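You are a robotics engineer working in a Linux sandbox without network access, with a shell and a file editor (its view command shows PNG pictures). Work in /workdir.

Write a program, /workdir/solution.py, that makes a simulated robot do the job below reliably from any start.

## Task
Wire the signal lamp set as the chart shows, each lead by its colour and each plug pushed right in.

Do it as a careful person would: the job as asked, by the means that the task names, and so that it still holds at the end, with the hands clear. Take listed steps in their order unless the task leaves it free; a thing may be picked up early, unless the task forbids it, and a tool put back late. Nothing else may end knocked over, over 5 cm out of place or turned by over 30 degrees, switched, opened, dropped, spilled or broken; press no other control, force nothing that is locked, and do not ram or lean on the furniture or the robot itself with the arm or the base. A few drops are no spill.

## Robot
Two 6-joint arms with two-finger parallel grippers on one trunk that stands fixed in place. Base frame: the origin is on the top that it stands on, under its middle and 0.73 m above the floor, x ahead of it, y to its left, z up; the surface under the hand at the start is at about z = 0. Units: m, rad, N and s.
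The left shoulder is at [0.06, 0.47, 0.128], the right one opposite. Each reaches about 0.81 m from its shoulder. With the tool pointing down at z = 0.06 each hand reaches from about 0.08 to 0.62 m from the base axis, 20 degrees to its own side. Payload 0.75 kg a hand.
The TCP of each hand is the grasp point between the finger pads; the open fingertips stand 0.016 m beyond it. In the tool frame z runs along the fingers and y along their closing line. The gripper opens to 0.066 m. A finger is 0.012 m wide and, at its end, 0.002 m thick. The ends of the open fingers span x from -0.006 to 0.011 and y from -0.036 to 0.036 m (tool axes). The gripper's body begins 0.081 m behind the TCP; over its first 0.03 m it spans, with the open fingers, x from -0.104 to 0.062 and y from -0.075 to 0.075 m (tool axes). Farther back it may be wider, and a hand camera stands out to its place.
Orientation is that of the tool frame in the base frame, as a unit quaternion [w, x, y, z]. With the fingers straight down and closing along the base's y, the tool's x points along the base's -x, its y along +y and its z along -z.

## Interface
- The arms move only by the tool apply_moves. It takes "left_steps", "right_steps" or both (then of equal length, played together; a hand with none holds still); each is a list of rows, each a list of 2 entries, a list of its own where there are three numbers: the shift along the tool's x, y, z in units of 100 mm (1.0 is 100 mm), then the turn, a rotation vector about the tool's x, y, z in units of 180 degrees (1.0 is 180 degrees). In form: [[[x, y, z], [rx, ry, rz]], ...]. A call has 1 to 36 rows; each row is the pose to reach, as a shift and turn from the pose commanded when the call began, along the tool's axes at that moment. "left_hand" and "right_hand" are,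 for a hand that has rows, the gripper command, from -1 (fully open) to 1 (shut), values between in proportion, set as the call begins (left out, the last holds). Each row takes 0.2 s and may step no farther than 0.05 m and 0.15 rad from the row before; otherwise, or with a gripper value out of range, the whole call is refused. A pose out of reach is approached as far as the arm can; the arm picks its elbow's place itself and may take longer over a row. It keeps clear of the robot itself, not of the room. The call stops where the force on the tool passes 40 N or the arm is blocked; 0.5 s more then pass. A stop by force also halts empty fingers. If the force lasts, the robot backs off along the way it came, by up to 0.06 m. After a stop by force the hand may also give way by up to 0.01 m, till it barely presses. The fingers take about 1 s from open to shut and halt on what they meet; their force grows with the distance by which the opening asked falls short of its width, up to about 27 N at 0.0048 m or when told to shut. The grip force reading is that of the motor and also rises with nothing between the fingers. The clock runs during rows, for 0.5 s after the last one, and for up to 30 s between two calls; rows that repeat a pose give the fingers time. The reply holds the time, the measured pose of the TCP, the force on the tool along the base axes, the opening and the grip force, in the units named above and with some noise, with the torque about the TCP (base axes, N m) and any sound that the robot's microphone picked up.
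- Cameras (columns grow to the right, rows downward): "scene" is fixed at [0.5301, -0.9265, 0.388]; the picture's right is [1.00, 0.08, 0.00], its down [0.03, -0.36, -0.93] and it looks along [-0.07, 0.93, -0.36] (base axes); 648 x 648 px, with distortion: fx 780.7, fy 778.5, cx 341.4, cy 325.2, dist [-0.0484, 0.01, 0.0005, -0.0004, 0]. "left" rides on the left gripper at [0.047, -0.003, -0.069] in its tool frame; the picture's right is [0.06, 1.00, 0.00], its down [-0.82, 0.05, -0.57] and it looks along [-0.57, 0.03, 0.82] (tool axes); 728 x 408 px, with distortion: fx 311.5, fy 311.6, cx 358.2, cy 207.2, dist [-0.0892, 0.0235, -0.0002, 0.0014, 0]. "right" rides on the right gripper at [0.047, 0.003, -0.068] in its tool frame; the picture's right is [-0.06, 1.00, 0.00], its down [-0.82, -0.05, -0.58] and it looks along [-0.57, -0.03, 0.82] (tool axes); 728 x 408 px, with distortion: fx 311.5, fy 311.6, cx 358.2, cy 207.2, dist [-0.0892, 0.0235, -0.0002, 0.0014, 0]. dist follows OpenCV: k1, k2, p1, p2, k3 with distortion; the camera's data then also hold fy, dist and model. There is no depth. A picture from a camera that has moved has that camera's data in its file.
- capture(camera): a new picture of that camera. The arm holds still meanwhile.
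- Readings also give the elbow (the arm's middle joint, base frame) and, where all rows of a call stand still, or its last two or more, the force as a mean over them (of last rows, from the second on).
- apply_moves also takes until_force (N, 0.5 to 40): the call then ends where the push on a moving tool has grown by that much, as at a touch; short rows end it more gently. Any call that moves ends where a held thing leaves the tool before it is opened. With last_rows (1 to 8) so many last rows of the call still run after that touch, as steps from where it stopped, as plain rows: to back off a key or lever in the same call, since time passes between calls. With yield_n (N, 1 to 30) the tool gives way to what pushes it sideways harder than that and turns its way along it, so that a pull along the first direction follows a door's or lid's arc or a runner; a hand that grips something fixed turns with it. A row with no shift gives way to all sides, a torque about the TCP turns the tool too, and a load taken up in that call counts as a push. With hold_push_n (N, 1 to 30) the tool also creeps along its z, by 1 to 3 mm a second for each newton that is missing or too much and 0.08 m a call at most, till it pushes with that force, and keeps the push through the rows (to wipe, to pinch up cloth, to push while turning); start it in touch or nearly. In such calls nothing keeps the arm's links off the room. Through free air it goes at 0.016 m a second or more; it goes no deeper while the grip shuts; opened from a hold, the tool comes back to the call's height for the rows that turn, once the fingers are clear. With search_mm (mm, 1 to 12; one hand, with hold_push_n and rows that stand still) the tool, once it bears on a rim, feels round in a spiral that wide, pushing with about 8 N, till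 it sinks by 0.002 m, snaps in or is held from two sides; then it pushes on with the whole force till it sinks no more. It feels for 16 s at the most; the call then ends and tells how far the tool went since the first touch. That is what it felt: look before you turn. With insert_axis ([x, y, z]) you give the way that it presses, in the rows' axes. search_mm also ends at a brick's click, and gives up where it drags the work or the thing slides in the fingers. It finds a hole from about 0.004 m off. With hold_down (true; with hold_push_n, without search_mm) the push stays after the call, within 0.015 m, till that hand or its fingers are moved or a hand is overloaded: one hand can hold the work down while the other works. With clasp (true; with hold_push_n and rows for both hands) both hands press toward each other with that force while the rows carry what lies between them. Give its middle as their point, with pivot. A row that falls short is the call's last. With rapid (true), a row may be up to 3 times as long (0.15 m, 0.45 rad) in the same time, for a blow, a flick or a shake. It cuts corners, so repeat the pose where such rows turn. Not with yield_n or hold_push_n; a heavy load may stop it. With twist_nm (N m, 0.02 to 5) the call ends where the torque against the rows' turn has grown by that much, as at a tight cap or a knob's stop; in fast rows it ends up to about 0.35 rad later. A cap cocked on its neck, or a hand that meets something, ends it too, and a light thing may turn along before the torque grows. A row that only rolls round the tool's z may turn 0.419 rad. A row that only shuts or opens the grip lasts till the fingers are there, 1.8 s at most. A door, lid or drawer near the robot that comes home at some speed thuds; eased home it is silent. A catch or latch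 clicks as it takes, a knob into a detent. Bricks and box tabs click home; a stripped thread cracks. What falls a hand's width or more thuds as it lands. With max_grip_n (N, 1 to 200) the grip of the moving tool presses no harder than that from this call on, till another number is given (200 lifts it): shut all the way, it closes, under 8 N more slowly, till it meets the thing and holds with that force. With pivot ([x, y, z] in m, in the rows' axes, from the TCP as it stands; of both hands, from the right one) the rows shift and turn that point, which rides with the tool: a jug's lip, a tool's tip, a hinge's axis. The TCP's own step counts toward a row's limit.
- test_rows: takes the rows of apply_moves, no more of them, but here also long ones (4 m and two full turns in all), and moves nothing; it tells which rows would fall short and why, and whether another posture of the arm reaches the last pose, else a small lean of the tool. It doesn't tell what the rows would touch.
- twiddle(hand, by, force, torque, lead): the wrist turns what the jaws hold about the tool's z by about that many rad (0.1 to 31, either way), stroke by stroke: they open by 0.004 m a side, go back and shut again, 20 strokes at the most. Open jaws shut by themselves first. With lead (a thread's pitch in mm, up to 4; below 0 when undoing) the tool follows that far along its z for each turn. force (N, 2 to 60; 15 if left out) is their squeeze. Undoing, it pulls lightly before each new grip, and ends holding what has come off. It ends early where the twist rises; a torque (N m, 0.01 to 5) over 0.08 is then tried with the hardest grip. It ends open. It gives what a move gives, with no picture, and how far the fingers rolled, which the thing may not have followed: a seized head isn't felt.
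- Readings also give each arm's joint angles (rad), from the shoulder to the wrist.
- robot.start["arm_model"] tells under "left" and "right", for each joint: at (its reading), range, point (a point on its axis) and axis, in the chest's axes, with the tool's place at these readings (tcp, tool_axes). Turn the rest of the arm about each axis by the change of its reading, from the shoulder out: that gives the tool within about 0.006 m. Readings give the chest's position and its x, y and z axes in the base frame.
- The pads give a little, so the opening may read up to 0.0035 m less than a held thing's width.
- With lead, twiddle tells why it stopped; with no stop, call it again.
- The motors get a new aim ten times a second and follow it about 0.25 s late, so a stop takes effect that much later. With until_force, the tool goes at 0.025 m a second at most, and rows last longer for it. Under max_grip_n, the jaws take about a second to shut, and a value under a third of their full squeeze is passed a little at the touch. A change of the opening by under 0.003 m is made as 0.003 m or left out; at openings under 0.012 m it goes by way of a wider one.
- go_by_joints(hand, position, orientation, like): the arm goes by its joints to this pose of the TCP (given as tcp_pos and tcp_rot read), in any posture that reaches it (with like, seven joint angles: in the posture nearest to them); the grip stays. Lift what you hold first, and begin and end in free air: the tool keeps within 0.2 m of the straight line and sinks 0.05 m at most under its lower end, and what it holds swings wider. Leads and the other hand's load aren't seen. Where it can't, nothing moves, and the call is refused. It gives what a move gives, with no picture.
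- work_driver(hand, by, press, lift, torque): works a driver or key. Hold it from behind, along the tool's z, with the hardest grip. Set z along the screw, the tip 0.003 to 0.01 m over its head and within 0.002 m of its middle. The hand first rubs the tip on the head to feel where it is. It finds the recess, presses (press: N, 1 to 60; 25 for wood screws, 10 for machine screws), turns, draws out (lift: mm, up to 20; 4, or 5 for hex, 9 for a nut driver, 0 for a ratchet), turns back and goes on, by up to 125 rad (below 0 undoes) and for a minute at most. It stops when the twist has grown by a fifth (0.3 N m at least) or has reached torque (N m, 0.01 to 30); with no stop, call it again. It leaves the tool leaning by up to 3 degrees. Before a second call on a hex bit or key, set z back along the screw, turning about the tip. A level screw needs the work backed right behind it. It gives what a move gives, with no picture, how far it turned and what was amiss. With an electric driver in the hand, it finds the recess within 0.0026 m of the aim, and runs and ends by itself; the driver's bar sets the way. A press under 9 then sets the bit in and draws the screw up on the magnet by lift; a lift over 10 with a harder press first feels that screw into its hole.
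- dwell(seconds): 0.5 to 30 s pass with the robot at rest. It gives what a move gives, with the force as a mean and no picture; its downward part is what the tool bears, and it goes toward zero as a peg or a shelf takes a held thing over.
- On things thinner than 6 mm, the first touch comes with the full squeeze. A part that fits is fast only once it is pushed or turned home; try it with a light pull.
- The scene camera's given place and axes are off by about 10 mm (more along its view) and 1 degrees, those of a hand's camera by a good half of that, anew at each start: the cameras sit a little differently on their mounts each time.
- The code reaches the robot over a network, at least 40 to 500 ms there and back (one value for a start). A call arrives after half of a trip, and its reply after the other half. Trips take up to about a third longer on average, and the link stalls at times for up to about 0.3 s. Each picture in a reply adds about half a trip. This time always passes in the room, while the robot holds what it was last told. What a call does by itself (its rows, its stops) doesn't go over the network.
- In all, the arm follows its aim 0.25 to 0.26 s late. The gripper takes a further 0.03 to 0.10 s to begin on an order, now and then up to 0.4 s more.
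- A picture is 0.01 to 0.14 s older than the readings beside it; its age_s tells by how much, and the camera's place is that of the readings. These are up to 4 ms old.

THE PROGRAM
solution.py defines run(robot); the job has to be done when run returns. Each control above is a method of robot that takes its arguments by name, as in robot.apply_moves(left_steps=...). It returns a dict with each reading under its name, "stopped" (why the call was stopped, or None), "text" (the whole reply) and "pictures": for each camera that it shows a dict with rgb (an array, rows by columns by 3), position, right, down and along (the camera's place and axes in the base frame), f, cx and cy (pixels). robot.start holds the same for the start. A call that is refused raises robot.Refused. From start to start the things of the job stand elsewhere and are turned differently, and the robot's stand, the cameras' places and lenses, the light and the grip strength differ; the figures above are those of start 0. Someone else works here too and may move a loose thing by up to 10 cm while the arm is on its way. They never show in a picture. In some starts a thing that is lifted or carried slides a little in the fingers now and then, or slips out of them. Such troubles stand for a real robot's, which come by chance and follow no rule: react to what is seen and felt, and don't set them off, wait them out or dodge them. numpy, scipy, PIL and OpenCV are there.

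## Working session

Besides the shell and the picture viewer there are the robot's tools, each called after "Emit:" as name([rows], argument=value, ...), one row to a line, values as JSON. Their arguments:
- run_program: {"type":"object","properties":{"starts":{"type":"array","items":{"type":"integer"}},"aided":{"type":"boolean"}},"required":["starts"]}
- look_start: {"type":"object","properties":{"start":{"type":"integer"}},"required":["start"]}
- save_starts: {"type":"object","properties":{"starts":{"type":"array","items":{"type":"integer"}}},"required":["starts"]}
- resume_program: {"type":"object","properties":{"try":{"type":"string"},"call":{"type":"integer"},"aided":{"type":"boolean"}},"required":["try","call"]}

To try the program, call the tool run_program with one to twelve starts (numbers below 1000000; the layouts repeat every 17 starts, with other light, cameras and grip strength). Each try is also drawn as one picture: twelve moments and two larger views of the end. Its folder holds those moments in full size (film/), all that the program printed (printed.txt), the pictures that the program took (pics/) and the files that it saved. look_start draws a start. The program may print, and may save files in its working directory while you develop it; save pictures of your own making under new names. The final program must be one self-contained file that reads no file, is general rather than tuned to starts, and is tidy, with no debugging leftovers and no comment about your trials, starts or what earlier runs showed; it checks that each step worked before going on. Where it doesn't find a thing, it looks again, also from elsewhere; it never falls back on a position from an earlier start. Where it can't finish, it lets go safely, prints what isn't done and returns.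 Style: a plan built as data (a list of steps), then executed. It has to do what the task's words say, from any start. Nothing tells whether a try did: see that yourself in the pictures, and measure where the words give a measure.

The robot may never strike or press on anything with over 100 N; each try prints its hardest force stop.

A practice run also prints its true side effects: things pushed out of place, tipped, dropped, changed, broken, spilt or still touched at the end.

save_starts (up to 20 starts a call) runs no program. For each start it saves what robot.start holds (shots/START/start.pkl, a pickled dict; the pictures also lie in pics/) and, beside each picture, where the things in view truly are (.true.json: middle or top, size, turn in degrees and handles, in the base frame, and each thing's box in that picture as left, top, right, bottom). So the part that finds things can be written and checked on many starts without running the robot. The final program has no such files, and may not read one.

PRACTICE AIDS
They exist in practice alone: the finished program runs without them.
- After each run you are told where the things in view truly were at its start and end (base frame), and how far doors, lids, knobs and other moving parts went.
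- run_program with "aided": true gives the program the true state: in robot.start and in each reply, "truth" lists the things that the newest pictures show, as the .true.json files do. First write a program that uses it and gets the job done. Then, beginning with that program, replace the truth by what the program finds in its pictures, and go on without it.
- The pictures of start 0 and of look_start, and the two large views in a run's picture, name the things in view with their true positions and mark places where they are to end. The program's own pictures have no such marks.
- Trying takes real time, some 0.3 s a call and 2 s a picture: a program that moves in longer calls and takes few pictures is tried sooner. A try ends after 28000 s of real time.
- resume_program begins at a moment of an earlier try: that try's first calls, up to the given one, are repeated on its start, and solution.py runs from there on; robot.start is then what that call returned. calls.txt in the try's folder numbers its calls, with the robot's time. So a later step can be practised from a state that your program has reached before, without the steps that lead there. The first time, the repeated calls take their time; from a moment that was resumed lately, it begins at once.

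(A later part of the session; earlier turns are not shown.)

```bash
cd /workdir && ls runs | tail -20 && ls runs/028_start110 runs/028_start110/film && cat src/f_job.py
```

```text
026_start8
026_start9
027_start14
027_start15
027_start16
027_start19
027_start22
027_start23
027_start25
027_start27
028_start101
028_start102
028_start103
028_start104
028_start105
028_start106
028_start107
028_start108
028_start110
028_start112
runs/028_start110:
calls.txt
film
film.png
log.pkl
moves.pkl
notes.txt
pics
printed.txt
solution.py
states.pkl

runs/028_start110/film:
00_0s.png
01_50s.png
02_92s.png
03_128s.png
04_205s.png
05_287s.png
06_406s.png
07_529s.png
08_620s.png
09_685s.png
10_790s.png
11_875s.png


# ------------------------------------------------------------------ the job

FRONT, REAR = 0.0225, 0.04      # how far from its tip a plug is held to pass it on, and to plug it in
SLEEVE = 0.055                  # and to push it home, bearing on the end of its body
STANDING = 0.0115               # how deep its pin is in before that
LANE = [0.05, 0.22], [0.16, 0.21]       # along the row of sockets, how far ahead the plugs are carried
UPRIGHT = 30                    # the fingers' angle to a plug that is ready to go in
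ASIDE, NARROW = 0.032, 0.023    # openings round a plug
CORD = 0.36
SOCKET_NAMES = ("LAMP IN", "LAMP OUT", "BATTERY -", "BATTERY +", "BUZZER IN", "BUZZER OUT", "KEY IN", "KEY OUT")


def across(heading):
    """The closing line of a hand that leans toward a heading with its camera below."""
    return aim(heading, 0)[:, 1]


def second_hold(first):
    """How another hand can take a plug that is held in this way, clear of the first one's fingers, or None."""
    options = []
    outward = unit(np.cross([0, 1, 0], FINGER[4] - FINGER[3]))
    for back, shallow in grid(np.arange(0, 0.0041, 0.001), [0, 0.001, 0.002]):
        held = gripped(REAR + back, UPRIGHT, 0.0005 - shallow)
        gap = np.min((carry(holding(first, [0, -1, 0], held), FINGER[2:4]) - FINGER[3]) @ outward)
        if gap > 0.0045:
            options.append((back + 2 * shallow + 3 * max(0.0075 - gap, 0), held))
    return cheapest(options)


class Job:
    def __init__(self, robot):
        self.robot = robot
        self.hands = [Hand(robot, "left"), Hand(robot, "right")]
        self.bench = Bench(self.hands)
        self.wiring = None                                  # each socket's colour
        self.lying = {colour: [] for colour in COLOURS}     # loose plugs, as last seen
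        self.home = set()                                   # sockets whose plug has snapped in
        self.mistaken = []                                  # places where a plug seemed to lie, but didn't
        self.scene_frame = None                             # the scene camera's true pose
        self.carried = None                                 # the colour of the plug picked up last
        self.troubled = False                               # whether the last step broke off

    def other(self, hand):
        return self.hands[1 - self.hands.index(hand)]

    def holder(self):
        return next((hand for hand in self.hands if hand.held), None)

    def park(self, hand):
        rest = pose([0.42, 0.42 * hand.sign, 0.22], aim(0, 10))
        if np.linalg.norm(hand.tool[:3, 3] - rest[:3, 3]) > 0.04:
            hand.travel(rest)

    # --- looking round

    def viewpoint(self, hand, point, distance):
        """A pose from which the hand's camera sees a point beside its fingertips, or None."""
        options = []
        toward = heading_of(point - hand.linkage.shoulder)
        sight = hand.mount[:3, 3] + distance * unit([-0.25, 0, 1])
        for heading, tilt in grid([0, toward], np.arange(-10, 41, 5)):
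            tool = put(sight, point, aim(heading, tilt))
            options.append((abs(tilt) + 0.1 * abs(heading) + self.bench.strain(hand, tool, OPEN), tool))
        return cheapest(options)

    def overlook(self, hand):
        """Finds the set anew from above with one hand's camera."""
        self.park(self.other(hand))
        for x, y, tilt in ((0.39, 0.16, 8), (0.44, 0.14, 18), (0.36, 0.2, -2), (0.42, 0.05, 22), (0.48, 0.2, 0)):
            hand.travel(hand.linkage.drawn_in(pose([x, y * hand.sign, 0.24], aim(-10 * hand.sign, tilt))))
            if self.bench.observe(hand, hand.look(learn_mount=hand.width > 0.06), widely=True):
                return
        raise Trouble(f"the {hand.side} hand's camera does not find the set")

    def find_set(self):
        for hand in self.hands:
            self.park(hand)
        for hand in self.hands:
            self.overlook(hand)
            for y, z, heading, tilt in ((0.2, 0.15, 85, 10), (0.13, 0.13, 50, 28)):
                place = carry(self.bench.set, [0.06, y * hand.sign, z])
                hand.travel(hand.linkage.drawn_in(pose(place, aim(-heading * hand.sign, tilt))))
                self.bench.observe(hand, hand.look(learn_mount=True))
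            self.park(hand)
        self.bench.shifted = False

    def scene(self, hand):
        """A view of the scene camera, whose pose is put right by the set. If that has been moved, the hand looks for it."""
        bench = self.bench
        view = View(self.robot.capture(camera="scene")["pictures"]["scene"], self.scene_frame)
        here = find_face(view, SET_FACE, slid(bench.set, span(0.01, 0.005), span(0.01, 0.005), [0]))
        best = find_face(view, SET_FACE, slid(bench.set, span(0.11, 0.01), span(0.125, 0.0125), span(0.21, 0.07)))
        if best and self.scene_frame is None:
            self.scene_frame = view.frame = bench.set @ inverse(best.frame) @ view.frame
        elif best and best.hits > (here.hits + 30 if here else 0):
            bench.shifted |= np.abs(carry(best.frame - bench.set, SOCKETS)).max() > 0.03
        if bench.shifted:
            self.overlook(hand)
        return view

    def chart_views(self):
        yield self.scene(self.hands[0])
        yield View(self.robot.start["pictures"]["scene"], self.scene_frame)
        for x, y, z, heading, tilt in ((0.42, 0.22, 0.22, 130, 75), (0.48, 0.28, 0.16, 110, 75), (0.42, 0.28, 0.28, 110, 60)):
            for hand in self.hands:
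                hand.move(pose([x, y * hand.sign, z], aim(-heading * hand.sign, tilt)))
                view = hand.look()
                self.park(hand)
                yield view

    def read_chart(self):
        """Reads each socket's colour off the chart, from as many views as that takes."""
        behind = self.bench.set @ pose([-0.16, 0, 0])
        frames = slid(behind, span(0.12, 0.015), span(0.27, 0.015), span(0.35, 0.07))
        dots = [None] * len(SOCKETS)
        for view in self.chart_views():
            sighting = find_face(view, CHART_FACE, frames, tries=6)
            if sighting:
                dots = [new or old for new, old in zip(read_dots(view, sighting.frame), dots)]
            if all(dots.count(colour) == 2 for colour in COLOURS):
                self.wiring, self.bench.chart = dots, sighting.frame
                return
        raise Trouble("the chart could not be read")

    def lying_about(self, view, find, colour, radius):
        """What a finder sees of a lead, lying on the board or on the set; the clearest first."""
        for index in self.bench.filled:
            hide_plug(view, self.bench.seated(index))
        for x, y, half_x, half_y, top in BLOCKS[:4]:
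            view.hide(carry(self.bench.set, grid([x - half_x, x + half_x], [y - half_y, y + half_y], [SET_Z, top])))
        found = []
        for top in (BOARD_Z, SET_Z):
            for part in find(view, colour, top + radius):
                place = carry(inverse(self.bench.set), part.middle)
                on_set, off_board = outside(place, [[0, 0]], SET_HALF) < 0, outside(place, [BOARD_MIDDLE], BOARD_HALF)
                mistakes = sum(np.linalg.norm(part.middle - other) < 0.02 for other in self.mistaken)
                part.score -= 0.08 * on_set + 0.1 * (off_board > 0) + 0.15 * mistakes
                if on_set == (top == SET_Z) and off_board < 0.12 and place[0] < 0.3:
                    found.append(part)
        return sorted(found, key=lambda part: -part.score)

    def loose_plugs(self, view, colour):
        loose = 2 - list(self.bench.filled.values()).count(colour)
        return self.lying_about(view, find_plugs, colour, BODY_RADIUS)[:loose] if loose else []

    def board_views(self, likely):
        """Views of the board from above, of some likely places first."""
        rest = [carry(self.bench.set, [x, y * side, BOARD_Z])
                for x, y in ((0.14, 0.3), (0.13, 0.09), (0.0, 0.3), (0.02, 0.1)) for side in (1, -1)]
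        for place in likely + rest:
            hand = self.hands[int(place[1] < 0)]
            tool = self.viewpoint(hand, place, 0.27)
            if tool is not None:
                self.park(self.other(hand))
                hand.travel(tool, width=OPEN)
                view = hand.look()
                self.bench.observe(hand, view)
                yield view

    def seek(self, colour):
        """Looks over the board, where the lead was last seen first, till a loose plug shows."""
        view, before = self.scene(self.hands[0]), self.lying[colour]
        self.lying = {each: self.loose_plugs(view, each) for each in COLOURS}
        best = []
        for number, view in enumerate(self.board_views([plug.middle for plug in self.lying[colour] + before])):
            best = max(self.loose_plugs(view, colour), best, key=lambda plugs: plugs[0].score if plugs else 0)
            if best and best[0].score > 0.72 - 0.03 * number:
                break
        self.lying[colour] = [plug for plug in best if plug.score > max(best[0].score - 0.2, 0.45)]

    # --- choosing poses

    def plugging(self, hand, socket, held):
        """The cost and closing line with which a hand best pushes a held plug into a socket."""
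        options = []
        for heading in np.arange(20, 96, 7.5):
            line = self.bench.set[:3, :3] @ across(-heading * hand.sign)
            home, over = (holding(self.bench.seated(socket, gap), line, held) for gap in (-PIN, 0.02))
            cost = self.bench.strain(hand, home, 0.02, socket) + self.bench.strain(hand, over, 0.012, socket)
            hidden = socket + hand.sign in self.bench.filled or socket + 2 * hand.sign in self.bench.filled
            options.append((cost + 0.1 * abs(heading - 57) + 0.6 * hidden * max(heading - 50, 0), line))
        return min(options, key=lambda option: option[0])

    def suits(self, hand, socket):
        """Whether a hand gets at a socket with ease, or at least as well as the other."""
        own, others = (self.plugging(each, socket, gripped(REAR, UPRIGHT))[0] for each in (hand, self.other(hand)))
        return own <= max(others, 8)

    def picking(self, hand, plug, from_tip, wish):
        """The cost and pose with which a hand best takes a lying plug, near a wished angle."""
        options = []
        for angle, lean, skew in grid(np.arange(55, 116, 5), span(24, 8), span(16, 8)):
            axis = turn(np.radians(skew) * UP) @ unit(plug.axis * LEVEL)
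            line = turn(np.radians(lean) * axis) @ np.cross(axis, UP)
            taken = Plug(plug.at(from_tip) + (from_tip - BODY_MIDDLE) * axis, axis)
            options.append((0.4 * abs(angle - wish) + 0.025 * lean ** 2 + 0.06 * skew ** 2,
                            holding(taken, line, gripped(from_tip, angle))))
        return thriftiest(options, lambda tool: self.bench.strain(hand, tool, ASIDE))

    def tether(self, colour, point):
        """A cost for taking a plug to a point while the lead's other end is plugged in."""
        spans = [np.linalg.norm(self.bench.seated(index).at(PLUG_END) - point)
                 for index, filled in self.bench.filled.items() if filled == colour]
        return 0.01 * max(1000 * (max(spans, default=0) - 0.68 * CORD), 0) ** 2

    # --- the steps for one plug

    def check_grip(self, hand, colour):
        """Looks at the plug in the fingers and at the set. Tells whether the set was seen."""
        view = hand.look()
        hand.held = hand.find_held(view, colour)
        return self.bench.observe(hand, view)

    def straddle(self, hand, tool, ground):
        """Comes down round a lying thing till the fingertips are on the ground."""
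        hand.move(pose(0.02 * UP) @ tool, step=0.012)
        hand.settle(PAD, carry(tool, PAD) + 0.012 * UP, 0.002, tries=2)
        lowest = carry(tool, gripper_hull(NARROW)[:4])[:, 2].min()
        hand.move(pose((ground - lowest) * UP) @ tool, step=0.005, width=NARROW, touching=True)
        hand.shove(PAD, carry(tool, PAD), 3)

    def fetch(self, colour, socket):
        """Takes a lead lightly by its cord and draws it out onto the open board."""
        bench, likely = self.bench, [plug.middle for plug in self.lying[colour]]
        end = (likely + [bench.socket(socket)])[0]
        for view in self.board_views(likely):
            options = [(400 * abs(np.linalg.norm(piece.middle - end) - 0.06) - 60 * piece.score,
                        (hand, Plug(piece.middle, piece.axis * np.sign(piece.axis @ (piece.middle - hand.linkage.shoulder)))))
                       for piece in self.lying_about(view, find_cords, colour, CORD_RADIUS)[:20] for hand in self.hands
                       if np.linalg.norm(piece.middle - hand.linkage.shoulder) < 0.74]
            choice = thriftiest(options, lambda choice: self.picking(*choice, BODY_MIDDLE, 70)[0])[1]
            if choice is not None:
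                break
        else:
            raise Trouble(f"no part of the {colour} lead can be taken")
        hand, piece = choice
        self.mistaken.append(piece.middle)
        tool = self.picking(hand, piece, BODY_MIDDLE, 70)[1]
        self.park(self.other(hand))
        hand.travel(hand.raised(tool, piece.middle[2] + 0.05), width=ASIDE)
        self.straddle(hand, tool, piece.middle[2] - CORD_RADIUS)
        hand.grip(0.008)
        hand.grip(0, force=2.5)
        taken, end = carry(inverse(bench.set), [piece.middle, end])
        way = ([0.16, 0.28 * hand.sign, 0] - end) * LEVEL
        goal = np.clip(taken + unit(way) * np.clip(np.linalg.norm(way), 0.1, 0.18), [0.12, -0.38, 0], [0.22, 0.38, 1])
        if hand.width > 0.001:
            hand.move(hand.raised(hand.tool, taken[2] + 0.025),
                      hand.leaned(put(PAD, carry(bench.set, goal + 0.025 * UP), tool[:3, :3])), step=0.012)
        hand.grip(ASIDE)
        hand.move(hand.raised(hand.tool, 0.12))

    def choose_plug(self, colour, socket):
        """The hand, plug and hold for a socket. A plug that is hidden or lies badly is drawn out first."""
        for most in (50, 70, 100, 200):
            self.seek(colour)
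            options = []
            for hand in self.hands:
                from_tip, wish, extra = (REAR, 55, 0) if self.suits(hand, socket) else (FRONT, 80, 25)
                for plug in self.lying[colour]:
                    cost, tool = self.picking(hand, plug, from_tip, wish)
                    if cost < most:
                        nearness = 300 * np.linalg.norm(plug.middle - self.bench.socket(socket))
< truncated lines 311-390 >
...)
        hand.move(hand.raised(hand.tool, 0.1))

    def bring(self, hand, colour, tool):
        """Carries a plug along the front of the board, which keeps its cord ahead of the sockets."""
        first, last = (carry(inverse(self.bench.set) @ each, PAD)[1] for each in (hand.tool, tool))
        stops = [hand.raised(hand.tool, 0.1)]
        for share in np.linspace(0, 1, int(abs(first - last) / 0.08) + 1, endpoint=False):
            y = first + share * (last - first)
            place = carry(self.bench.set, [np.interp(abs(y), *LANE), y, 0.12])
            between = hand.linkage.between(hand.tool, tool, share)
            q = hand.linkage.joints(hand.leaned(put(PAD, place, between[:3, :3])))
            if self.tether(colour, place) < 1:
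                stops.append(hand.linkage.tool([*q[:5], hand.linkage.joints(between)[5]]))
        hand.move(*(stop for stop in stops if hand.slack(stop) > 0), tool)

    def meeting(self, giver, taker, colour, socket, wanted):
        """The giver's pose for a handover ahead of the set, the taker coming from the plug's other side."""
        options = []
        ahead = carry(self.bench.set, SOCKETS[socket] + [0.11, 0, 0.07])
        for x, y, z, heading, tilt, lean in grid(np.arange(0.42, 0.61, 0.02), span(0.12, 0.03), [0.12, 0.15, 0.18],
                                                 [75, 90, 105], [35, 45, 55], [0, 15, 30]):
            place = np.array([x, y, z])
            cost = (np.abs(place - ahead) @ [150, 40, 50] + 0.1 * abs(tilt - 40) + 0.1 * lean
                    + self.tether(colour, place + 0.02 * UP))
            options.append((cost, put(PAD, place, turn([0, -np.radians(lean), 0]) @ aim(-heading * taker.sign, tilt))))

        def giving(taking):
            return holding(wanted.moved(taking), -taking[:3, 1], giver.held)

        def strain(taking):
            backed = giving(taking) @ pose([0, 0, -0.045])
            return self.bench.strain(taker, taking, 0.045) + max(self.bench.strain(giver, giving(taking), 0.04),
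                                                                 self.bench.strain(giver, backed, 0.04))

        taking = thriftiest(options, strain)[1]
        return None if taking is None else giving(taking)

    def hand_over(self, giver, taker, colour, socket):
        """Passes the plug to the other hand. Tells whether that could be done."""
        def taking(back):
            return holding(giver.held.moved(giver.tool), -giver.tool[:3, 1], wanted) @ pose([0, 0, -back])

        wanted = second_hold(giver.held)
        giving = wanted and self.meeting(giver, taker, colour, socket, wanted)
        if giving is None:
            return False
        self.park(taker)
        self.bring(giver, colour, giving)
        way = [taker.linkage.drawn_in(taking(0.12))]
        for _ in range(2):
            self.check_grip(giver, colour)
            wanted = second_hold(giver.held) or wanted
            taker.move(*way, taking(0.04), width=0.045)
            self.bench.observe(taker, taker.look())
            taker.move(taking(0.008), step=0.012)
            taker.settle(PAD, carry(taking(0), PAD), 0.0017, tries=4)
            taker.grip(0)
            if taker.has_body:
                break
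            taker.grip(0.045)
            way = []
        else:
            taker.move(taker.linkage.drawn_in(taking(0.12)))
            self.park(taker)
            return False
        passed = giver.held.moved(inverse(taker.tool) @ giver.tool)
        taker.held = gripped(passed.from_tip(PAD), passed.angle)
        giver.let_go(0.04)
        backed = giver.tool @ pose([0, 0, -0.04])
        giver.move(backed, giver.raised(backed @ pose([0, 0, -0.06]), 0.17))
        self.park(giver)
        self.check_grip(taker, colour)
        return True

    def make_upright(self, colour, socket):
        """Gets the plug into the hand that is to plug it in, held by its rear and nearly along the fingers."""
        if socket in self.bench.filled:
            return
        for attempt in range(7):
            hand = self.holder()
            suits = self.suits(hand, socket)
            usable = suits and 0.027 < hand.held.from_tip(PAD) < 0.048 and 0 < hand.held.angle < 78
            cost = self.plugging(hand, socket, hand.held)[0]
            if usable and (hand.held.angle > UPRIGHT + 11 + attempt or hand.held.angle < UPRIGHT - 2 and cost > 40):
                self.swing(hand, colour)
            elif usable and np.isfinite(cost):
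                return
            elif suits or not self.hand_over(hand, self.other(hand), colour, socket):
                self.lay_down(hand, colour)
                self.pick(colour, socket)
        raise Trouble("the plug sits badly in the fingers")

    def slant(self, hand, socket):
        """The way from a socket along which a hand comes in, so that no joint has to turn back against its friction."""
        inward = unit((hand.linkage.shoulder - self.bench.socket(socket)) * LEVEL)
        return UP + 0.35 * inward + 0.35 * hand.sign * np.cross(inward, UP)

    def hover(self, hand, colour, socket, line, heights):
        """Comes down toward the socket, looking at each height. Tells whether the cord hangs across the pin."""
        bench, slant = self.bench, self.slant(hand, socket)
        for height in heights:
            hand.move(pose(height * slant) @ holding(bench.seated(socket, 0.002), line, hand.held), step=0.01)
            view = hand.look()
            hand.held = hand.find_held(view, colour)
            if not bench.observe(hand, view) or bench.shifted:
                raise Trouble("the set is not where it was")
        return cord_across_pin(view, colour, hand.tool @ hand.held.frame([0, 1, 0]), bench.socket(socket))

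    def enter(self, hand, colour, socket):
        """Lowers the pin into the socket's mouth. Tells whether it went in."""
        tip, mouth = hand.held.at(0), self.bench.socket(socket)
        hand.shift(tip, mouth + 0.002 * UP + 0.004 * self.slant(hand, socket))
        hand.settle(tip, mouth + 0.002 * UP, 0.0012, tries=2)
        if np.linalg.norm(carry(hand.tool, tip) - mouth) > 0.009:
            raise Trouble("the way to the socket is blocked")
        for push in (2, 2, 4, 6):
            if carry(hand.tool, tip)[2] > SET_Z - 0.0035:
                hand.shove(tip, mouth, push)
        view = hand.look()
        seen = carry(hand.tool, hand.find_held(view, colour).at(0))
        self.bench.observe(hand, view)
        return carry(hand.tool, tip)[2] < SET_Z - 0.0025 and np.linalg.norm((seen - mouth) * LEVEL) < 0.005

    def draw_out(self, hand, socket):
        """Lifts the pin straight off the socket's mouth. Tells whether it came free."""
        tip, mouth = hand.held.at(0), self.bench.socket(socket)
        for pull in (2, 3, 5, 7):
            if carry(hand.tool, tip)[2] < SET_Z - 0.001:
                hand.shove(tip, mouth, -pull)
        if carry(hand.tool, tip)[2] < SET_Z - 0.002:
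            return False
        hand.shift(tip, mouth + 0.012 * UP)
        return True

    def press_in(self, hand, socket, pushes):
        """Pushes the plug straight down, harder each time, till it snaps home or the fingers slide, and lets go."""
        from_tip = hand.held.from_tip(PAD)
        point = hand.held.at(from_tip)
        outward = unit((self.bench.socket(socket) - hand.linkage.shoulder) * LEVEL)
        for push, sway in zip(pushes, (0, 0, 0, 0, -1, 1, 0, -1.5, 1.5, 0)):
            hand.shove(point, self.bench.socket(socket) + 0.001 * sway * outward, push)
            if hand.snapped or carry(hand.tool, point)[2] < self.bench.seated(socket).at(from_tip)[2] - 0.003:
                break
        hand.let_up()
        hand.let_go(0.02)
        self.bench.loosen(0.001)
        if hand.snapped:
            self.home.add(socket)

    def plug_in(self, colour, socket):
        """Comes in low from the front and puts the plug in far enough for it to stand.

        Where its cord lies across the pin, the plug is lifted out over it and comes down behind it.
        """
        hand, bench = self.holder(), self.bench
        if socket in bench.filled:
            return
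        self.park(self.other(hand))
        self.scene(hand)
        line = self.plugging(hand, socket, hand.held)[1]

        def over(ahead, gap):
            return hand.leaned(pose(ahead * bench.set[:3, 0]) @ holding(bench.seated(socket, gap), line, hand.held))

        self.bring(hand, colour, over(0.08, 0.02))
        hand.snapped = False
        heights, lifts = (0.018, 0.009), [0.08, 0.1, 0.08]
        for _ in range(9):
            if self.hover(hand, colour, socket, line, heights) and lifts:
                hand.move(over(0, lifts[0]), over(-0.02, lifts.pop(0)), over(-0.02, 0.025), step=0.015)
                heights = (0.018, 0.009)
            elif not self.enter(hand, colour, socket) and self.draw_out(hand, socket):
                heights = (0.009,)
            else:
                break
        else:
            raise Trouble("the pin did not find the socket")
        bench.filled[socket] = colour
        self.press_in(hand, socket, (7, 9, 11, 13))
        if socket in self.home:
            self.leave(hand)

    def push_home(self, colour, socket):
        """Takes the standing plug by its sleeve, which bears a harder push than its smooth body does."""
        bench = self.bench
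        if socket in self.home:
            return
        if socket not in bench.filled:
            raise Trouble("no plug stands in the socket")
        sleeve = bench.seated(socket, -STANDING).at(SLEEVE)
        hand = min(self.hands, key=lambda hand: np.linalg.norm(carry(hand.tool, PAD) - sleeve))
        if np.linalg.norm(carry(hand.tool, PAD) - sleeve) > 0.05:
            hand = self.return_to(colour, socket)
        hand.settle(PAD, bench.seated(socket, -STANDING).at(SLEEVE), 0.002, tries=2)
        hand.grip(0)
        if hand.width < 0.003:
            raise Trouble("the fingers missed the standing plug")
        hand.held = bench.seated(socket, -STANDING).moved(inverse(hand.tool))
        self.press_in(hand, socket, (13, 17, 20, 23, 24, 25, 27, 27, 27, 30))
        self.leave(hand)
        if socket not in self.home:
            raise Trouble("the plug did not snap home")

    def leave(self, hand):
        hand.move(hand.tool @ pose([0, 0, -0.06]))
        self.park(hand)

    def return_to(self, colour, socket):
        """Brings a hand back to a socket where a plug was left standing, and makes sure that it does."""
        bench, held = self.bench, gripped(SLEEVE, UPRIGHT)
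        hand = min(self.hands, key=lambda hand: self.plugging(hand, socket, held)[0])
        line = self.plugging(hand, socket, held)[1]

        def taking(back):
            return holding(bench.seated(socket, -STANDING), line, held) @ pose([0, 0, -back])

        self.put_down()
        self.park(self.other(hand))
        hand.travel(taking(0.03), width=ASIDE)
        view = hand.look()
        if not stands(view, colour, bench.socket(socket)):
            del bench.filled[socket]
            self.home.discard(socket)
            raise Trouble(f"the {colour} plug does not stand in {SOCKET_NAMES[socket]}")
        bench.observe(hand, view)
        if socket not in self.home:
            hand.move(taking(0.008), step=0.008, width=0.02)
            hand.snapped = False
        return hand

    def inspect(self):
        """Makes sure that each plug still stands in its socket; one that doesn't show from above is looked at closely."""
        self.put_down()
        view = next(self.board_views([carry(self.bench.set, SOCKETS.mean(axis=0))]))
        for socket, colour in list(self.bench.filled.items()):
            if not stands(view, colour, self.bench.socket(socket)):
                self.return_to(colour, socket)

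    def recover(self):
        """After trouble: lifts the hands, opens the empty ones and finds the set anew."""
        self.troubled = False
        for hand in self.hands:
            if hand.held and any(np.linalg.norm(hand.held.moved(hand.tool).at(0) - self.bench.seated(socket).at(0)) < PIN
                                 for socket in self.bench.filled):
                hand.held = None
            if not hand.held and hand.width < 0.02:
                hand.grip(0.024)
            hand.move(hand.raised(hand.tool, 0.12))
        if self.wiring:
            self.overlook(self.holder() or self.hands[0])

    def put_down(self):
        if self.holder():
            self.lay_down(self.holder(), self.carried)

    def stand_clear(self):
        for hand in self.hands:
            if hand.held:
                hand.let_go(ASIDE)
            self.park(hand)


# ----------------------------------------------------------------- the plan

Step = namedtuple("Step", "aim actions arguments tries")

SURVEY = [Step("find the set and read the chart", ["find_set", "read_chart"], (), 3)]
CLEAR_UP = [Step("lay down what is still held", ["put_down"], (), 3),
            Step("take the hands away", ["stand_clear"], (), 3)]


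def wiring_plan(wiring):
    """Lead by lead and from the middle of the row outward; a long lead comes last, outer end first."""
    leads = [sorted((socket for socket, each in enumerate(wiring) if each == colour), key=lambda s: abs(s - 3.5))
             for colour in COLOURS]
    long = [lead for lead in leads if np.ptp(lead) > 4]
    plan = []
    for lead in [lead for lead in leads if lead not in long] + [lead[::-1] for lead in long]:
        for socket in lead:
            colour, name = wiring[socket], SOCKET_NAMES[socket]
            plan += [Step(f"put a {colour} plug into {name}", ["pick", "make_upright", "plug_in"], (colour, socket), 5),
                     Step(f"push the {colour} plug in {name} right in", ["push_home"], (colour, socket), 1)]
    return plan + [Step("see that all plugs have stayed in", ["inspect"], (), 1)]


def execute(job, step):
    """Carries out a step, beginning it anew after trouble. Tells whether it was done."""
    for _ in range(step.tries):
        try:
            if job.troubled:
                job.recover()
            for action in step.actions:
                getattr(job, action)(*step.arguments)
            return True
        except Exception as trouble:
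            print(f"Trying to {step.aim}: {trouble}")
            job.troubled = True
    return False


def work_through(job, plan, rounds=1):
    """Goes through a plan till each step is done; a step that is done already takes no action."""
    for _ in range(rounds):
        undone = [step for step in plan if not execute(job, step)]
        if not undone:
            return True
    for step in undone:
        print(f"NOT DONE: {step.aim}")
    return False


def run(robot):
    job = Job(robot)
    done = work_through(job, SURVEY) and work_through(job, wiring_plan(job.wiring), rounds=4)
    work_through(job, CLEAR_UP)
    print("All plugs are in and have snapped home." if done else "NOT DONE: the set is not fully wired")
```

```bash
cd /workdir && cat src/a_base.py src/b_see.py
```

```text
from collections import namedtuple
from copy import copy

import cv2
import numpy as np
from scipy import ndimage
from scipy.spatial.transform import Rotation

UP = np.array([0.0, 0.0, 1.0])
LEVEL = np.array([1.0, 1.0, 0.0])
PAD = np.array([0.0, 0.0, 0.0125])          # where the fingertips hold a thing (tool axes)


class Trouble(Exception):
    """A step did not work out."""


def cheapest(options):
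    """Of (cost, choice) pairs, the choice with the least finite cost, else None."""
    cost, choice = min(options, key=lambda option: option[0], default=(np.inf, None))
    return choice if np.isfinite(cost) else None


def thriftiest(options, more):
    """The least (cost, choice) once more(choice) is added, which is worked out only where it matters."""
    best = (np.inf, None)
    for cost, choice in sorted(options, key=lambda option: option[0]):
        if cost < best[0]:
            best = min(best, (cost + more(choice), choice), key=lambda option: option[0])
    return best


# ---------------------------------------------------------------- geometry

def unit(v):
    v = np.asarray(v, float)
    return v / np.maximum(np.linalg.norm(v, axis=-1, keepdims=True), 1e-12)


def turn(rotvec):
    return cv2.Rodrigues(np.array(rotvec, float))[0]


def turn_of(matrix):
    return Rotation.from_matrix(matrix[:3, :3]).as_rotvec()


def pose(place=(0, 0, 0), axes=None):
    frame = np.eye(4)
    frame[:3, 3] = place
    if axes is not None:
        frame[:3, :3] = axes
    return frame


def inverse(frame):
    return pose(-frame[:3, :3].T @ frame[:3, 3], frame[:3, :3].T)


def carry(frame, points):
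    return np.asarray(points, float) @ frame[:3, :3].T + frame[:3, 3]


def nudge(change, about=(0, 0, 0)):
    """The motion that turns by change[3:] about a point and shifts by change[:3]."""
    axes = turn(change[3:])
    return pose(np.add(about, change[:3]) - axes @ about, axes)


def aim(heading, tilt, roll=0.0):
    """Tool axes: fingers tilted from straight down toward a heading, camera below (degrees)."""
    heading, tilt, roll = np.radians([heading, tilt, roll])
    return turn([0, 0, heading]) @ turn([0, np.pi - tilt, 0]) @ turn([0, 0, roll])


def put(point, place, axes):
    """The tool pose with these axes that has a point of the tool at a place."""
    return pose(np.asarray(place) - axes @ point, axes)


def heading_of(v):
    return np.degrees(np.arctan2(v[1], v[0]))


def angle_between(a, b):
    return np.degrees(np.arccos(np.clip(unit(a) @ unit(b), -1, 1)))


def wrap(degrees):
    return (degrees + 180) % 360 - 180


# -------------------------------------------------------------- kinematics

class Linkage:
    """An arm's joints: swing, upper arm's rise, elbow, forearm roll, wrist bend, tool roll."""

    LOW = np.radians([-170, 5, 16, -170, 16, -170])
    HIGH = np.radians([170, 170, 160, 170, 120, 170])

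    def __init__(self, model, chest):
        points = np.array(model["point"])
        self.shoulder = points[1] + chest
        self.upper = np.linalg.norm(points[3] - points[1])
        self.fore = np.linalg.norm(points[5] - points[3])
        self.hand = np.linalg.norm(np.array(model["tcp"]) - points[5])

    def links(self, q):
        """Elbow, wrist and tool pose at these joint angles."""
        axes = turn([0, 0, q[0]]) @ turn([0, -q[1], 0])
        elbow = self.shoulder + self.upper * axes[:, 0]
        axes = axes @ turn([0, q[2], 0])
        wrist = elbow + self.fore * axes[:, 0]
        axes = axes @ turn([q[3], 0, 0]) @ turn([0, q[4], 0]) @ turn([q[5], 0, 0])
        tool = pose(wrist + self.hand * axes[:, 0], axes @ turn([0, np.pi / 2, 0]))
        return elbow, wrist, tool

    def tool(self, q):
        return self.links(q)[2]

    def joints(self, tool):
        """Joint angles for a tool pose; the elbow comes out straight where it is too far."""
        reach = tool[:3, 3] - self.hand * tool[:3, 2] - self.shoulder
        span = np.linalg.norm(reach)
        cosine = (span ** 2 - self.upper ** 2 - self.fore ** 2) / (2 * self.upper * self.fore)
        elbow = np.arccos(np.clip(cosine, -1, 1))
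        rise = np.arcsin(reach[2] / span) + np.arctan2(
            self.fore * np.sin(elbow), self.upper + self.fore * np.cos(elbow))
        swing = np.arctan2(reach[1], reach[0])
        forearm = turn([0, 0, swing]) @ turn([0, elbow - rise, 0])
        w = forearm.T @ tool[:3, :3] @ turn([0, -np.pi / 2, 0])
        return np.array([swing, rise, elbow, np.arctan2(w[1, 0], -w[2, 0]),
                         np.arccos(np.clip(w[0, 0], -1, 1)), np.arctan2(w[0, 1], w[0, 2])])

    def slack(self, tool):
        """Degrees left to the nearest joint limit; negative where the pose is out of reach."""
        q = self.joints(tool)
        return np.degrees(min(np.min(q - self.LOW), np.min(self.HIGH - q)))

    def levers(self, q, point=PAD):
        """How a point of the tool moves with each joint, a row for each."""
        place = carry(self.tool(q), point)
        return np.array([carry(self.tool(q + step), point) - place for step in np.eye(6) * 1e-5]) / 1e-5

    def drawn_in(self, tool):
        """The pose, shifted level toward the shoulder as far as it lies beyond an easy reach."""
        reach = tool[:3, 3] - self.hand * tool[:3, 2] - self.shoulder
        level = np.sqrt((0.985 * (self.upper + self.fore)) ** 2 - reach[2] ** 2)
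        return pose(reach * LEVEL * min(level / np.hypot(*reach[:2]) - 1, 0)) @ tool

    def between(self, first, last, share):
        """A pose on the way by the joints, no lower than the straight way would be."""
        q = (1 - share) * self.joints(first) + share * self.joints(last)
        tool = self.tool(q)
        sag = (1 - share) * first[2, 3] + share * last[2, 3] - tool[2, 3]
        q[1] += max(sag, 0) / np.hypot(*(tool[:3, 3] - self.shoulder)[:2])
        return self.tool(q)


# ---------------------------------------------------------------- pictures

def camera_pose(picture):
    axes = np.column_stack([picture["right"], picture["down"], picture["along"]])
    return pose(picture["position"], Rotation.from_matrix(axes).as_matrix())


class View:
    """A picture with its lens, and the camera's pose in the frame that is worked in."""

    def __init__(self, picture, frame=None):
        self.rgb = np.asarray(picture["rgb"], np.float32)
        self.focal = np.array([picture["f"], picture.get("fy", picture["f"])])
        self.centre = np.array([picture["cx"], picture["cy"]])
        self.dist = np.array(picture.get("dist", np.zeros(5)), float)
        self.frame = camera_pose(picture) if frame is None else frame
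        self.clear = np.ones(self.rgb.shape[:2], np.float32)

    def project(self, points, frame=None):
        p = carry(inverse(self.frame if frame is None else frame), points)
        depth = np.maximum(p[..., 2], 1e-4)
        x, y = p[..., 0] / depth, p[..., 1] / depth
        r2 = np.minimum(x * x + y * y, 3.0)
        k1, k2, p1, p2, k3 = self.dist
        radial = 1 + r2 * (k1 + r2 * (k2 + r2 * k3))
        xc, yc = np.clip(x, -2, 2), np.clip(y, -2, 2)
        bent = np.stack([x * radial + 2 * p1 * xc * yc + p2 * (r2 + 2 * xc * xc),
                         y * radial + 2 * p2 * xc * yc + p1 * (r2 + 2 * yc * yc)], -1)
        return bent * self.focal + self.centre

    def at_height(self, pixels, height):
        """Where the rays through some pixels reach a height."""
        flat = (np.asarray(pixels, float).reshape(-1, 1, 2) - self.centre) / self.focal
        xy = cv2.undistortPoints(flat, np.eye(3), self.dist).reshape(-1, 2)
        rays, eye = np.column_stack([xy, np.ones(len(xy))]) @ self.frame[:3, :3].T, self.frame[:3, 3]
        return eye + rays * (height - eye[2]) / rays[:, 2:]

    def covered(self, corners, margin=0):
        """The pixels that a body with these corners covers, with so many more round them."""
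        mask = np.zeros_like(self.clear)
        if carry(inverse(self.frame), corners)[:, 2].min() > 0.02:
            cv2.fillConvexPoly(mask, cv2.convexHull(np.round(self.project(corners)).astype(np.int32)), 1)
        return cv2.dilate(mask, disc(margin))

    def hide(self, corners):
        self.clear = self.clear * (1 - self.covered(corners))


def sample(image, pixels):
    """Values of an image at pixels (any shape, x and y last); zero outside it."""
    flat = np.clip(pixels, -9, 9999).reshape(-1, 2).astype(np.float32)
    padded = np.zeros((-(-len(flat) // 1024) * 1024, 2), np.float32)
    padded[:len(flat)] = flat
    values = cv2.remap(image, padded.reshape(-1, 1024, 2), None, cv2.INTER_LINEAR)
    return values.reshape(len(padded), -1)[:len(flat)].reshape(pixels.shape[:-1] + image.shape[2:])


def blur(image, sigma):
    return cv2.GaussianBlur(image, (0, 0), sigma)


def disc(radius):
    return cv2.getStructuringElement(cv2.MORPH_ELLIPSE, (2 * radius + 1, 2 * radius + 1))


def ramp(value, low, high):
    return np.clip((value - low) / (high - low), 0, 1).astype(np.float32)


def fit_outline(field, clear, outline, start, spread, reaches, contrast, now=None):
    """Moves a model till its outline lies on the edges where a field falls off.

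    outline(parameters) gives pixels on the outline and their outward normals. Returns the
    parameters and, for each point, whether it is in view and whether it lies on an edge.
    """
    start, spread = np.array(start, float), np.array(spread, float)
    now = start if now is None else now
    for reach in reaches:
        points, normals = outline(now)
        offsets = np.arange(-reach - 1.5, reach + 1.6, 0.5)
        probes = points[:, None] + offsets[:, None] * normals[:, None]
        values = field(probes)
        free = sample(clear, probes) > 0.99
        fall = (values[:, :-4] - values[:, 4:]) * (free[:, :-4] & free[:, 4:])
        offsets = offsets[2:-2]
        peaks = (fall[:, 1:-1] >= fall[:, :-2]) & (fall[:, 1:-1] >= fall[:, 2:])
        appeal = np.minimum(fall[:, 1:-1], 3 * contrast) * np.exp(-0.7 * (offsets[1:-1] / reach) ** 2)
        best = np.argmax(appeal * peaks, axis=1) + 1
        rows = np.arange(len(points))
        before, peak, after = fall[rows, best - 1], fall[rows, best], fall[rows, best + 1]
        fine = np.clip((after - before) / np.maximum(2 * peak - before - after, 1e-6), -1, 1) / 4
        edges = points + (offsets[best] + fine)[:, None] * normals
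        trust = ramp(peak, 0.4 * contrast, contrast) * peaks[rows, best - 1]
        slopes = np.column_stack([
            np.sum((outline(now + step)[0] - points) * normals, 1) / 0.01
            for step in np.diag(spread * 0.01)])
        gaps = np.sum((edges - points) * normals, 1)
        change = np.zeros(len(now))
        for _ in range(4):
            weight = trust / (1 + ((gaps - slopes @ change) / (0.3 * reach)) ** 2)
            change = np.linalg.solve(slopes.T @ (slopes * weight[:, None]) + np.eye(len(now)),
                                     slopes.T @ (weight * gaps) + (start - now) / spread)
        now = now + change * spread
    on_edge = (trust > 0.5) & (np.abs(gaps - slopes @ change) < 1.2)
    return now, free.all(axis=1), on_edge


def sideways(first, second):
    """Unit normals on the left of the picture's steps from first to second."""
    step = unit(second - first)
    return np.stack([step[..., 1], -step[..., 0]], -1)


# ------------------------------------------------------- seeing the fingers

# One finger's outline (tool axes, y from its pad): back, tip's outer and inner corners, pad.
FINGER = np.array([[0.0127, 0.0114, -0.006], [0.0084, 0.0016, 0.016], [0.0084, 0.0, 0.016],
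                   [-0.0016, 0.0, 0.016], [-0.0165, 0.0041, -0.025]])


def grid(*ranges):
    return np.stack(np.meshgrid(*ranges, indexing="ij"), -1).reshape(-1, len(ranges))


def span(half, step):
    count = int(round(half / step))
    return np.arange(-count, count + 1) * step


def finger_edges(width):
    """Points on both fingers' outlines, and for each a point a little farther round."""
    corners = FINGER + [0, width / 2, 0]
    points, onward = [], []
    for side in (1, -1):
        for index, count in ((0, 10), (2, 8), (3, 12)):
            first, second = corners[index:index + 2] * [1, side, 1]
            share = np.linspace(0.1, 0.9, count)[:, None]
            points.append(first + share * (second - first))
            onward.append(first + (share - 0.01 * side) * (second - first))
    return np.vstack(points), np.vstack(onward)


def fit_mount(view, given, width):
    """The hand camera's pose in the tool, from its view of the fingers, and the share that fits."""
    points, onward = finger_edges(width)

    def outline(change):
        frame = given @ nudge(change)
        pixels = view.project(points, frame)
        return pixels, sideways(pixels, view.project(onward, frame))

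    light = view.rgb.max(axis=2)
    shade = blur(np.log(light + 20), 2)
    shifts = grid(span(0.016, 0.001), span(0.016, 0.001), span(0.028, 0.002))
    pixels = view.project(points - (shifts @ given[:3, :3].T)[:, None], given)
    normals = outline(np.zeros(6))[1]
    steps = sample(shade, pixels + 5 * normals) - sample(shade, pixels - 5 * normals)
    shift = shifts[np.clip(steps, -0.6, 0.6).mean(axis=1).argmax()]
    dark = -blur(light, 0.8)
    change, seen, fits = fit_outline(lambda probes: sample(dark, probes), view.clear, outline,
                                     [*shift, 0, 0, 0], [0.02] * 6, (8, 5, 3, 2, 2), 15)
    return given @ nudge(change), np.sum(fits & seen) / max(np.sum(seen), 30)


def hide_fingers(view, mount, width):
    """Marks the pixels that the hand's own fingers cover."""
    back = FINGER[1] + 1.6 * (FINGER[0] - FINGER[1])
    pad = FINGER[3] + 1.6 * (FINGER[4] - FINGER[3])
    corners = np.vstack([back, FINGER, pad]) + [0, width / 2, 0]
    covered = np.zeros(view.clear.shape, np.uint8)
    for side in (1, -1):
        pixels = view.project(corners * [1, side, 1], mount)
        far = view.centre[0] + 900 * side
        rim = np.vstack([pixels, [pixels[-1, 0], 900], [far, 900], [far, pixels[0, 1] - 60]])
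        cv2.fillPoly(covered, [np.round(rim).astype(np.int32)], 1)
    view.clear = 1 - cv2.dilate(covered, np.ones((3, 3), np.uint8)).astype(np.float32)


# --------------------------------------------- seeing the set and the chart
# The set's frame: origin on the table under its middle, x toward the sockets, y along their row.
# The chart's frame: origin at the middle of its foot, x out of its front.

BOARD_Z = 0.009
BOARD_MIDDLE, BOARD_HALF = np.array([0.085, 0.0]), np.array([0.185, 0.44])
SET_Z, SET_HALF = 0.037, np.array([0.08, 0.2])
LABELS = np.array([[0.022, 0.098 * k] for k in (-1.5, -0.5, 0.5, 1.5)])
LABEL_HALF = np.array([0.0145, 0.0435])
SOCKETS = np.array([[0.05, y + side * 0.024, SET_Z] for y in LABELS[:, 1] for side in (-1, 1)])
RING = 0.0085

SHEET = pose(axes=turn([0, np.radians(62), 0]))       # the chart's print; x runs down it
SHEET_HALF = np.array([0.15, 0.21])
PANELS = np.array([[-0.2265, 0.1 * k] for k in (-1.5, -0.5, 0.5, 1.5)])
PANEL_HALF = np.array([0.0375, 0.046])
DOTS = np.array([[-0.2025, 0.05 * (k - 3.5), 0.0] for k in range(8)])


def outside(points, middles, half):
    """How far points lie outside the nearest of some rectangles; negative within."""
    return np.max(np.abs(points[..., None, :2] - middles) - half, axis=-1).min(axis=-1)


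def rectangle_edges(middles, half, counts, tint):
    for middle in middles:
        corners = middle + half * [[1, 1], [1, -1], [-1, -1], [-1, 1], [1, 1]]
        for first, second, count in zip(corners, corners[1:], counts * 2):
            for share in np.linspace(0.08, 0.92, count):
                yield first + share * (second - first), first + (share + 0.01) * (second - first), tint


def ring_edges(middles, radius, tint):
    for middle in middles:
        for a in np.linspace(0, 2 * np.pi, 16, endpoint=False):
            yield *(middle + radius * np.array([np.cos(b), np.sin(b)]) for b in (a, a - 0.02)), tint


class Face:
    """A flat print: points that are tan or not, and edges at which a tint falls off."""

    def __init__(self, plane, points, depth_in_tan, edges):
        def lift(flat):
            return carry(plane, np.pad(flat, ((0, 0), (0, 1))))

        clear = np.abs(depth_in_tan) > 0.001
        self.points, self.tan = lift(points[clear]), depth_in_tan[clear] > 0
        edge, onward, self.tints = map(np.array, zip(*edges))
        self.edge, self.onward = lift(edge), lift(onward)


def set_face():
    points = grid(np.arange(-0.002, 0.095, 0.0058), span(0.215, 0.0082))
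    ring = np.linalg.norm(points[:, None] - SOCKETS[:, :2], axis=2).min(axis=1) - RING
    wood = np.min([outside(points, LABELS, LABEL_HALF), ring, -outside(points, [[0, 0]], SET_HALF)], axis=0)
    return Face(pose([0, 0, SET_Z]), points, wood,
                [*rectangle_edges(LABELS, LABEL_HALF, (14, 6), (0, 0, 1)),
                 *ring_edges(SOCKETS[:, :2], RING, (0.5, -1.7, 0.5))])


def chart_face():
    points = grid(np.arange(-0.29, -0.12, 0.012), span(0.205, 0.0102))
    return Face(SHEET, points, -outside(points, PANELS, PANEL_HALF),
                rectangle_edges(PANELS, PANEL_HALF, (10, 8), (0, 0, -1)))


SET_FACE, CHART_FACE = set_face(), chart_face()


def match_face(view, face, frames):
    """For each candidate pose of a face, how well the picture bears out where it is tan."""
    soft = blur(view.rgb, 1.0)
    tan = np.clip((soft[..., 1] - soft[..., 2]) / (soft[..., 1] + soft[..., 2] + 30), -0.05, 0.2)
    image = np.dstack([tan, view.clear])
    scores = []
    for part in np.array_split(frames, -(-len(frames) // 200)):
        placed = face.points @ part[:, :3, :3].transpose(0, 2, 1) + part[:, None, :3, 3]
        value, weight = np.moveaxis(sample(image, view.project(placed)), -1, 0)
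        total = weight.sum(axis=1, keepdims=True) + 1e-6
        a = value - (value * weight).sum(axis=1, keepdims=True) / total
        b = face.tan - (face.tan * weight).sum(axis=1, keepdims=True) / total
        spread = np.sqrt((weight * a * a).sum(axis=1) * (weight * b * b).sum(axis=1))
        scores.append((weight * a * b).sum(axis=1) / (spread + 2.0))
    return np.concatenate(scores)


def slid(frame, *ranges):
    """A frame shifted on the table and turned about its own upright, in all combinations."""
    return np.array([nudge([x, y, 0, 0, 0, a], frame[:3, 3]) @ frame for x, y, a in grid(*ranges)])


Sighting = namedtuple("Sighting", "frame pivot hits misses")


def fit_face(view, face, frame, reach):
    """Fits a face to the picture's edges, from a guess that is good to about the reach (m)."""
    edge = carry(frame, face.edge)
    shown = sample(view.clear, view.project(edge)) > 0.5
    if shown.sum() < 25:
        return None
    distance = np.linalg.norm(edge - view.frame[:3, 3], axis=1)
    pivot = np.average(edge, axis=0, weights=shown / distance ** 2)
    away = np.linalg.norm(pivot - view.frame[:3, 3])

    def outline(change):
        placed = nudge(change, pivot) @ frame
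        pixels = view.project(carry(placed, face.edge))
        return pixels, sideways(pixels, view.project(carry(placed, face.onward)))

    soft = blur(view.rgb, 0.7)
    widest = np.clip(reach * view.focal[0] / away, 4, 10)
    change, seen, fits = fit_outline(
        lambda probes: np.einsum("npc,nc->np", sample(soft, probes), face.tints), view.clear, outline,
        np.zeros(6), [reach] * 3 + [4 * reach] * 3, (*np.geomspace(widest, 1.5, 6), 1.5), 18)
    near = seen & (distance < 1.6 * away)
    return Sighting(nudge(change, pivot) @ frame, pivot, np.sum(near & fits), np.sum(near & ~fits))


def find_face(view, face, frames, tries=4):
    """The best fit of a face that begins at one of these poses, or None where none is good."""
    scores = match_face(view, face, frames)
    found = []
    while len(found) < tries and scores.max() > 0.15:
        frame = frames[scores.argmax()]
        scores[np.linalg.norm(frames[:, :3, 3] - frame[:3, 3], axis=1) < 0.02] = 0
        finer = slid(frame, span(0.006, 0.003), span(0.006, 0.003), span(0.02, 0.02))
        found.append(fit_face(view, face, finer[match_face(view, face, finer).argmax()], 0.01))
    return best_sighting(found)


def best_sighting(sightings):
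    good = [s for s in sightings if s and s.hits >= max(25, 1.2 * s.misses)]
    return max(good, key=lambda s: s.hits - 0.7 * s.misses, default=None)


def read_dots(view, chart):
    """The colour of each socket's dot on the chart; None where it is hidden or unclear."""
    angles = np.linspace(0, 2 * np.pi, 8, endpoint=False)
    middle = 0.003 * np.column_stack([np.cos(angles), np.sin(angles), 0 * angles])
    beside = np.array([[0, 0.015, 0], [0, -0.015, 0], [0.023, 0.013, 0], [0.023, -0.013, 0]])
    colours = []
    for dot in DOTS:
        pixels = view.project(carry(chart @ SHEET, dot + np.vstack([middle, beside])))
        rgb = sample(view.rgb, pixels) + 1
        ink, panel, paper = np.median(rgb[:8], axis=0), rgb[8:10], rgb[10:]
        r, g, b = ink / paper.mean(axis=0)
        fits = {"red": r - g > 0.25, "yellow": min(r, g) - b > 0.42, "blue": b - r > 0.25,
                "black": max(r, g, b) < 0.5 and np.ptp([r, g, b]) < 0.15}
        plain = (sample(view.clear, pixels).min() > 0.9 and paper.min() > 60
                 and np.all(np.abs(panel[:, 0] / paper[:, 0] - 0.92) < 0.2))
        names = [name for name, fit in fits.items() if fit and plain]
        colours.append(names[0] if len(names) == 1 else None)
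    return colours
```

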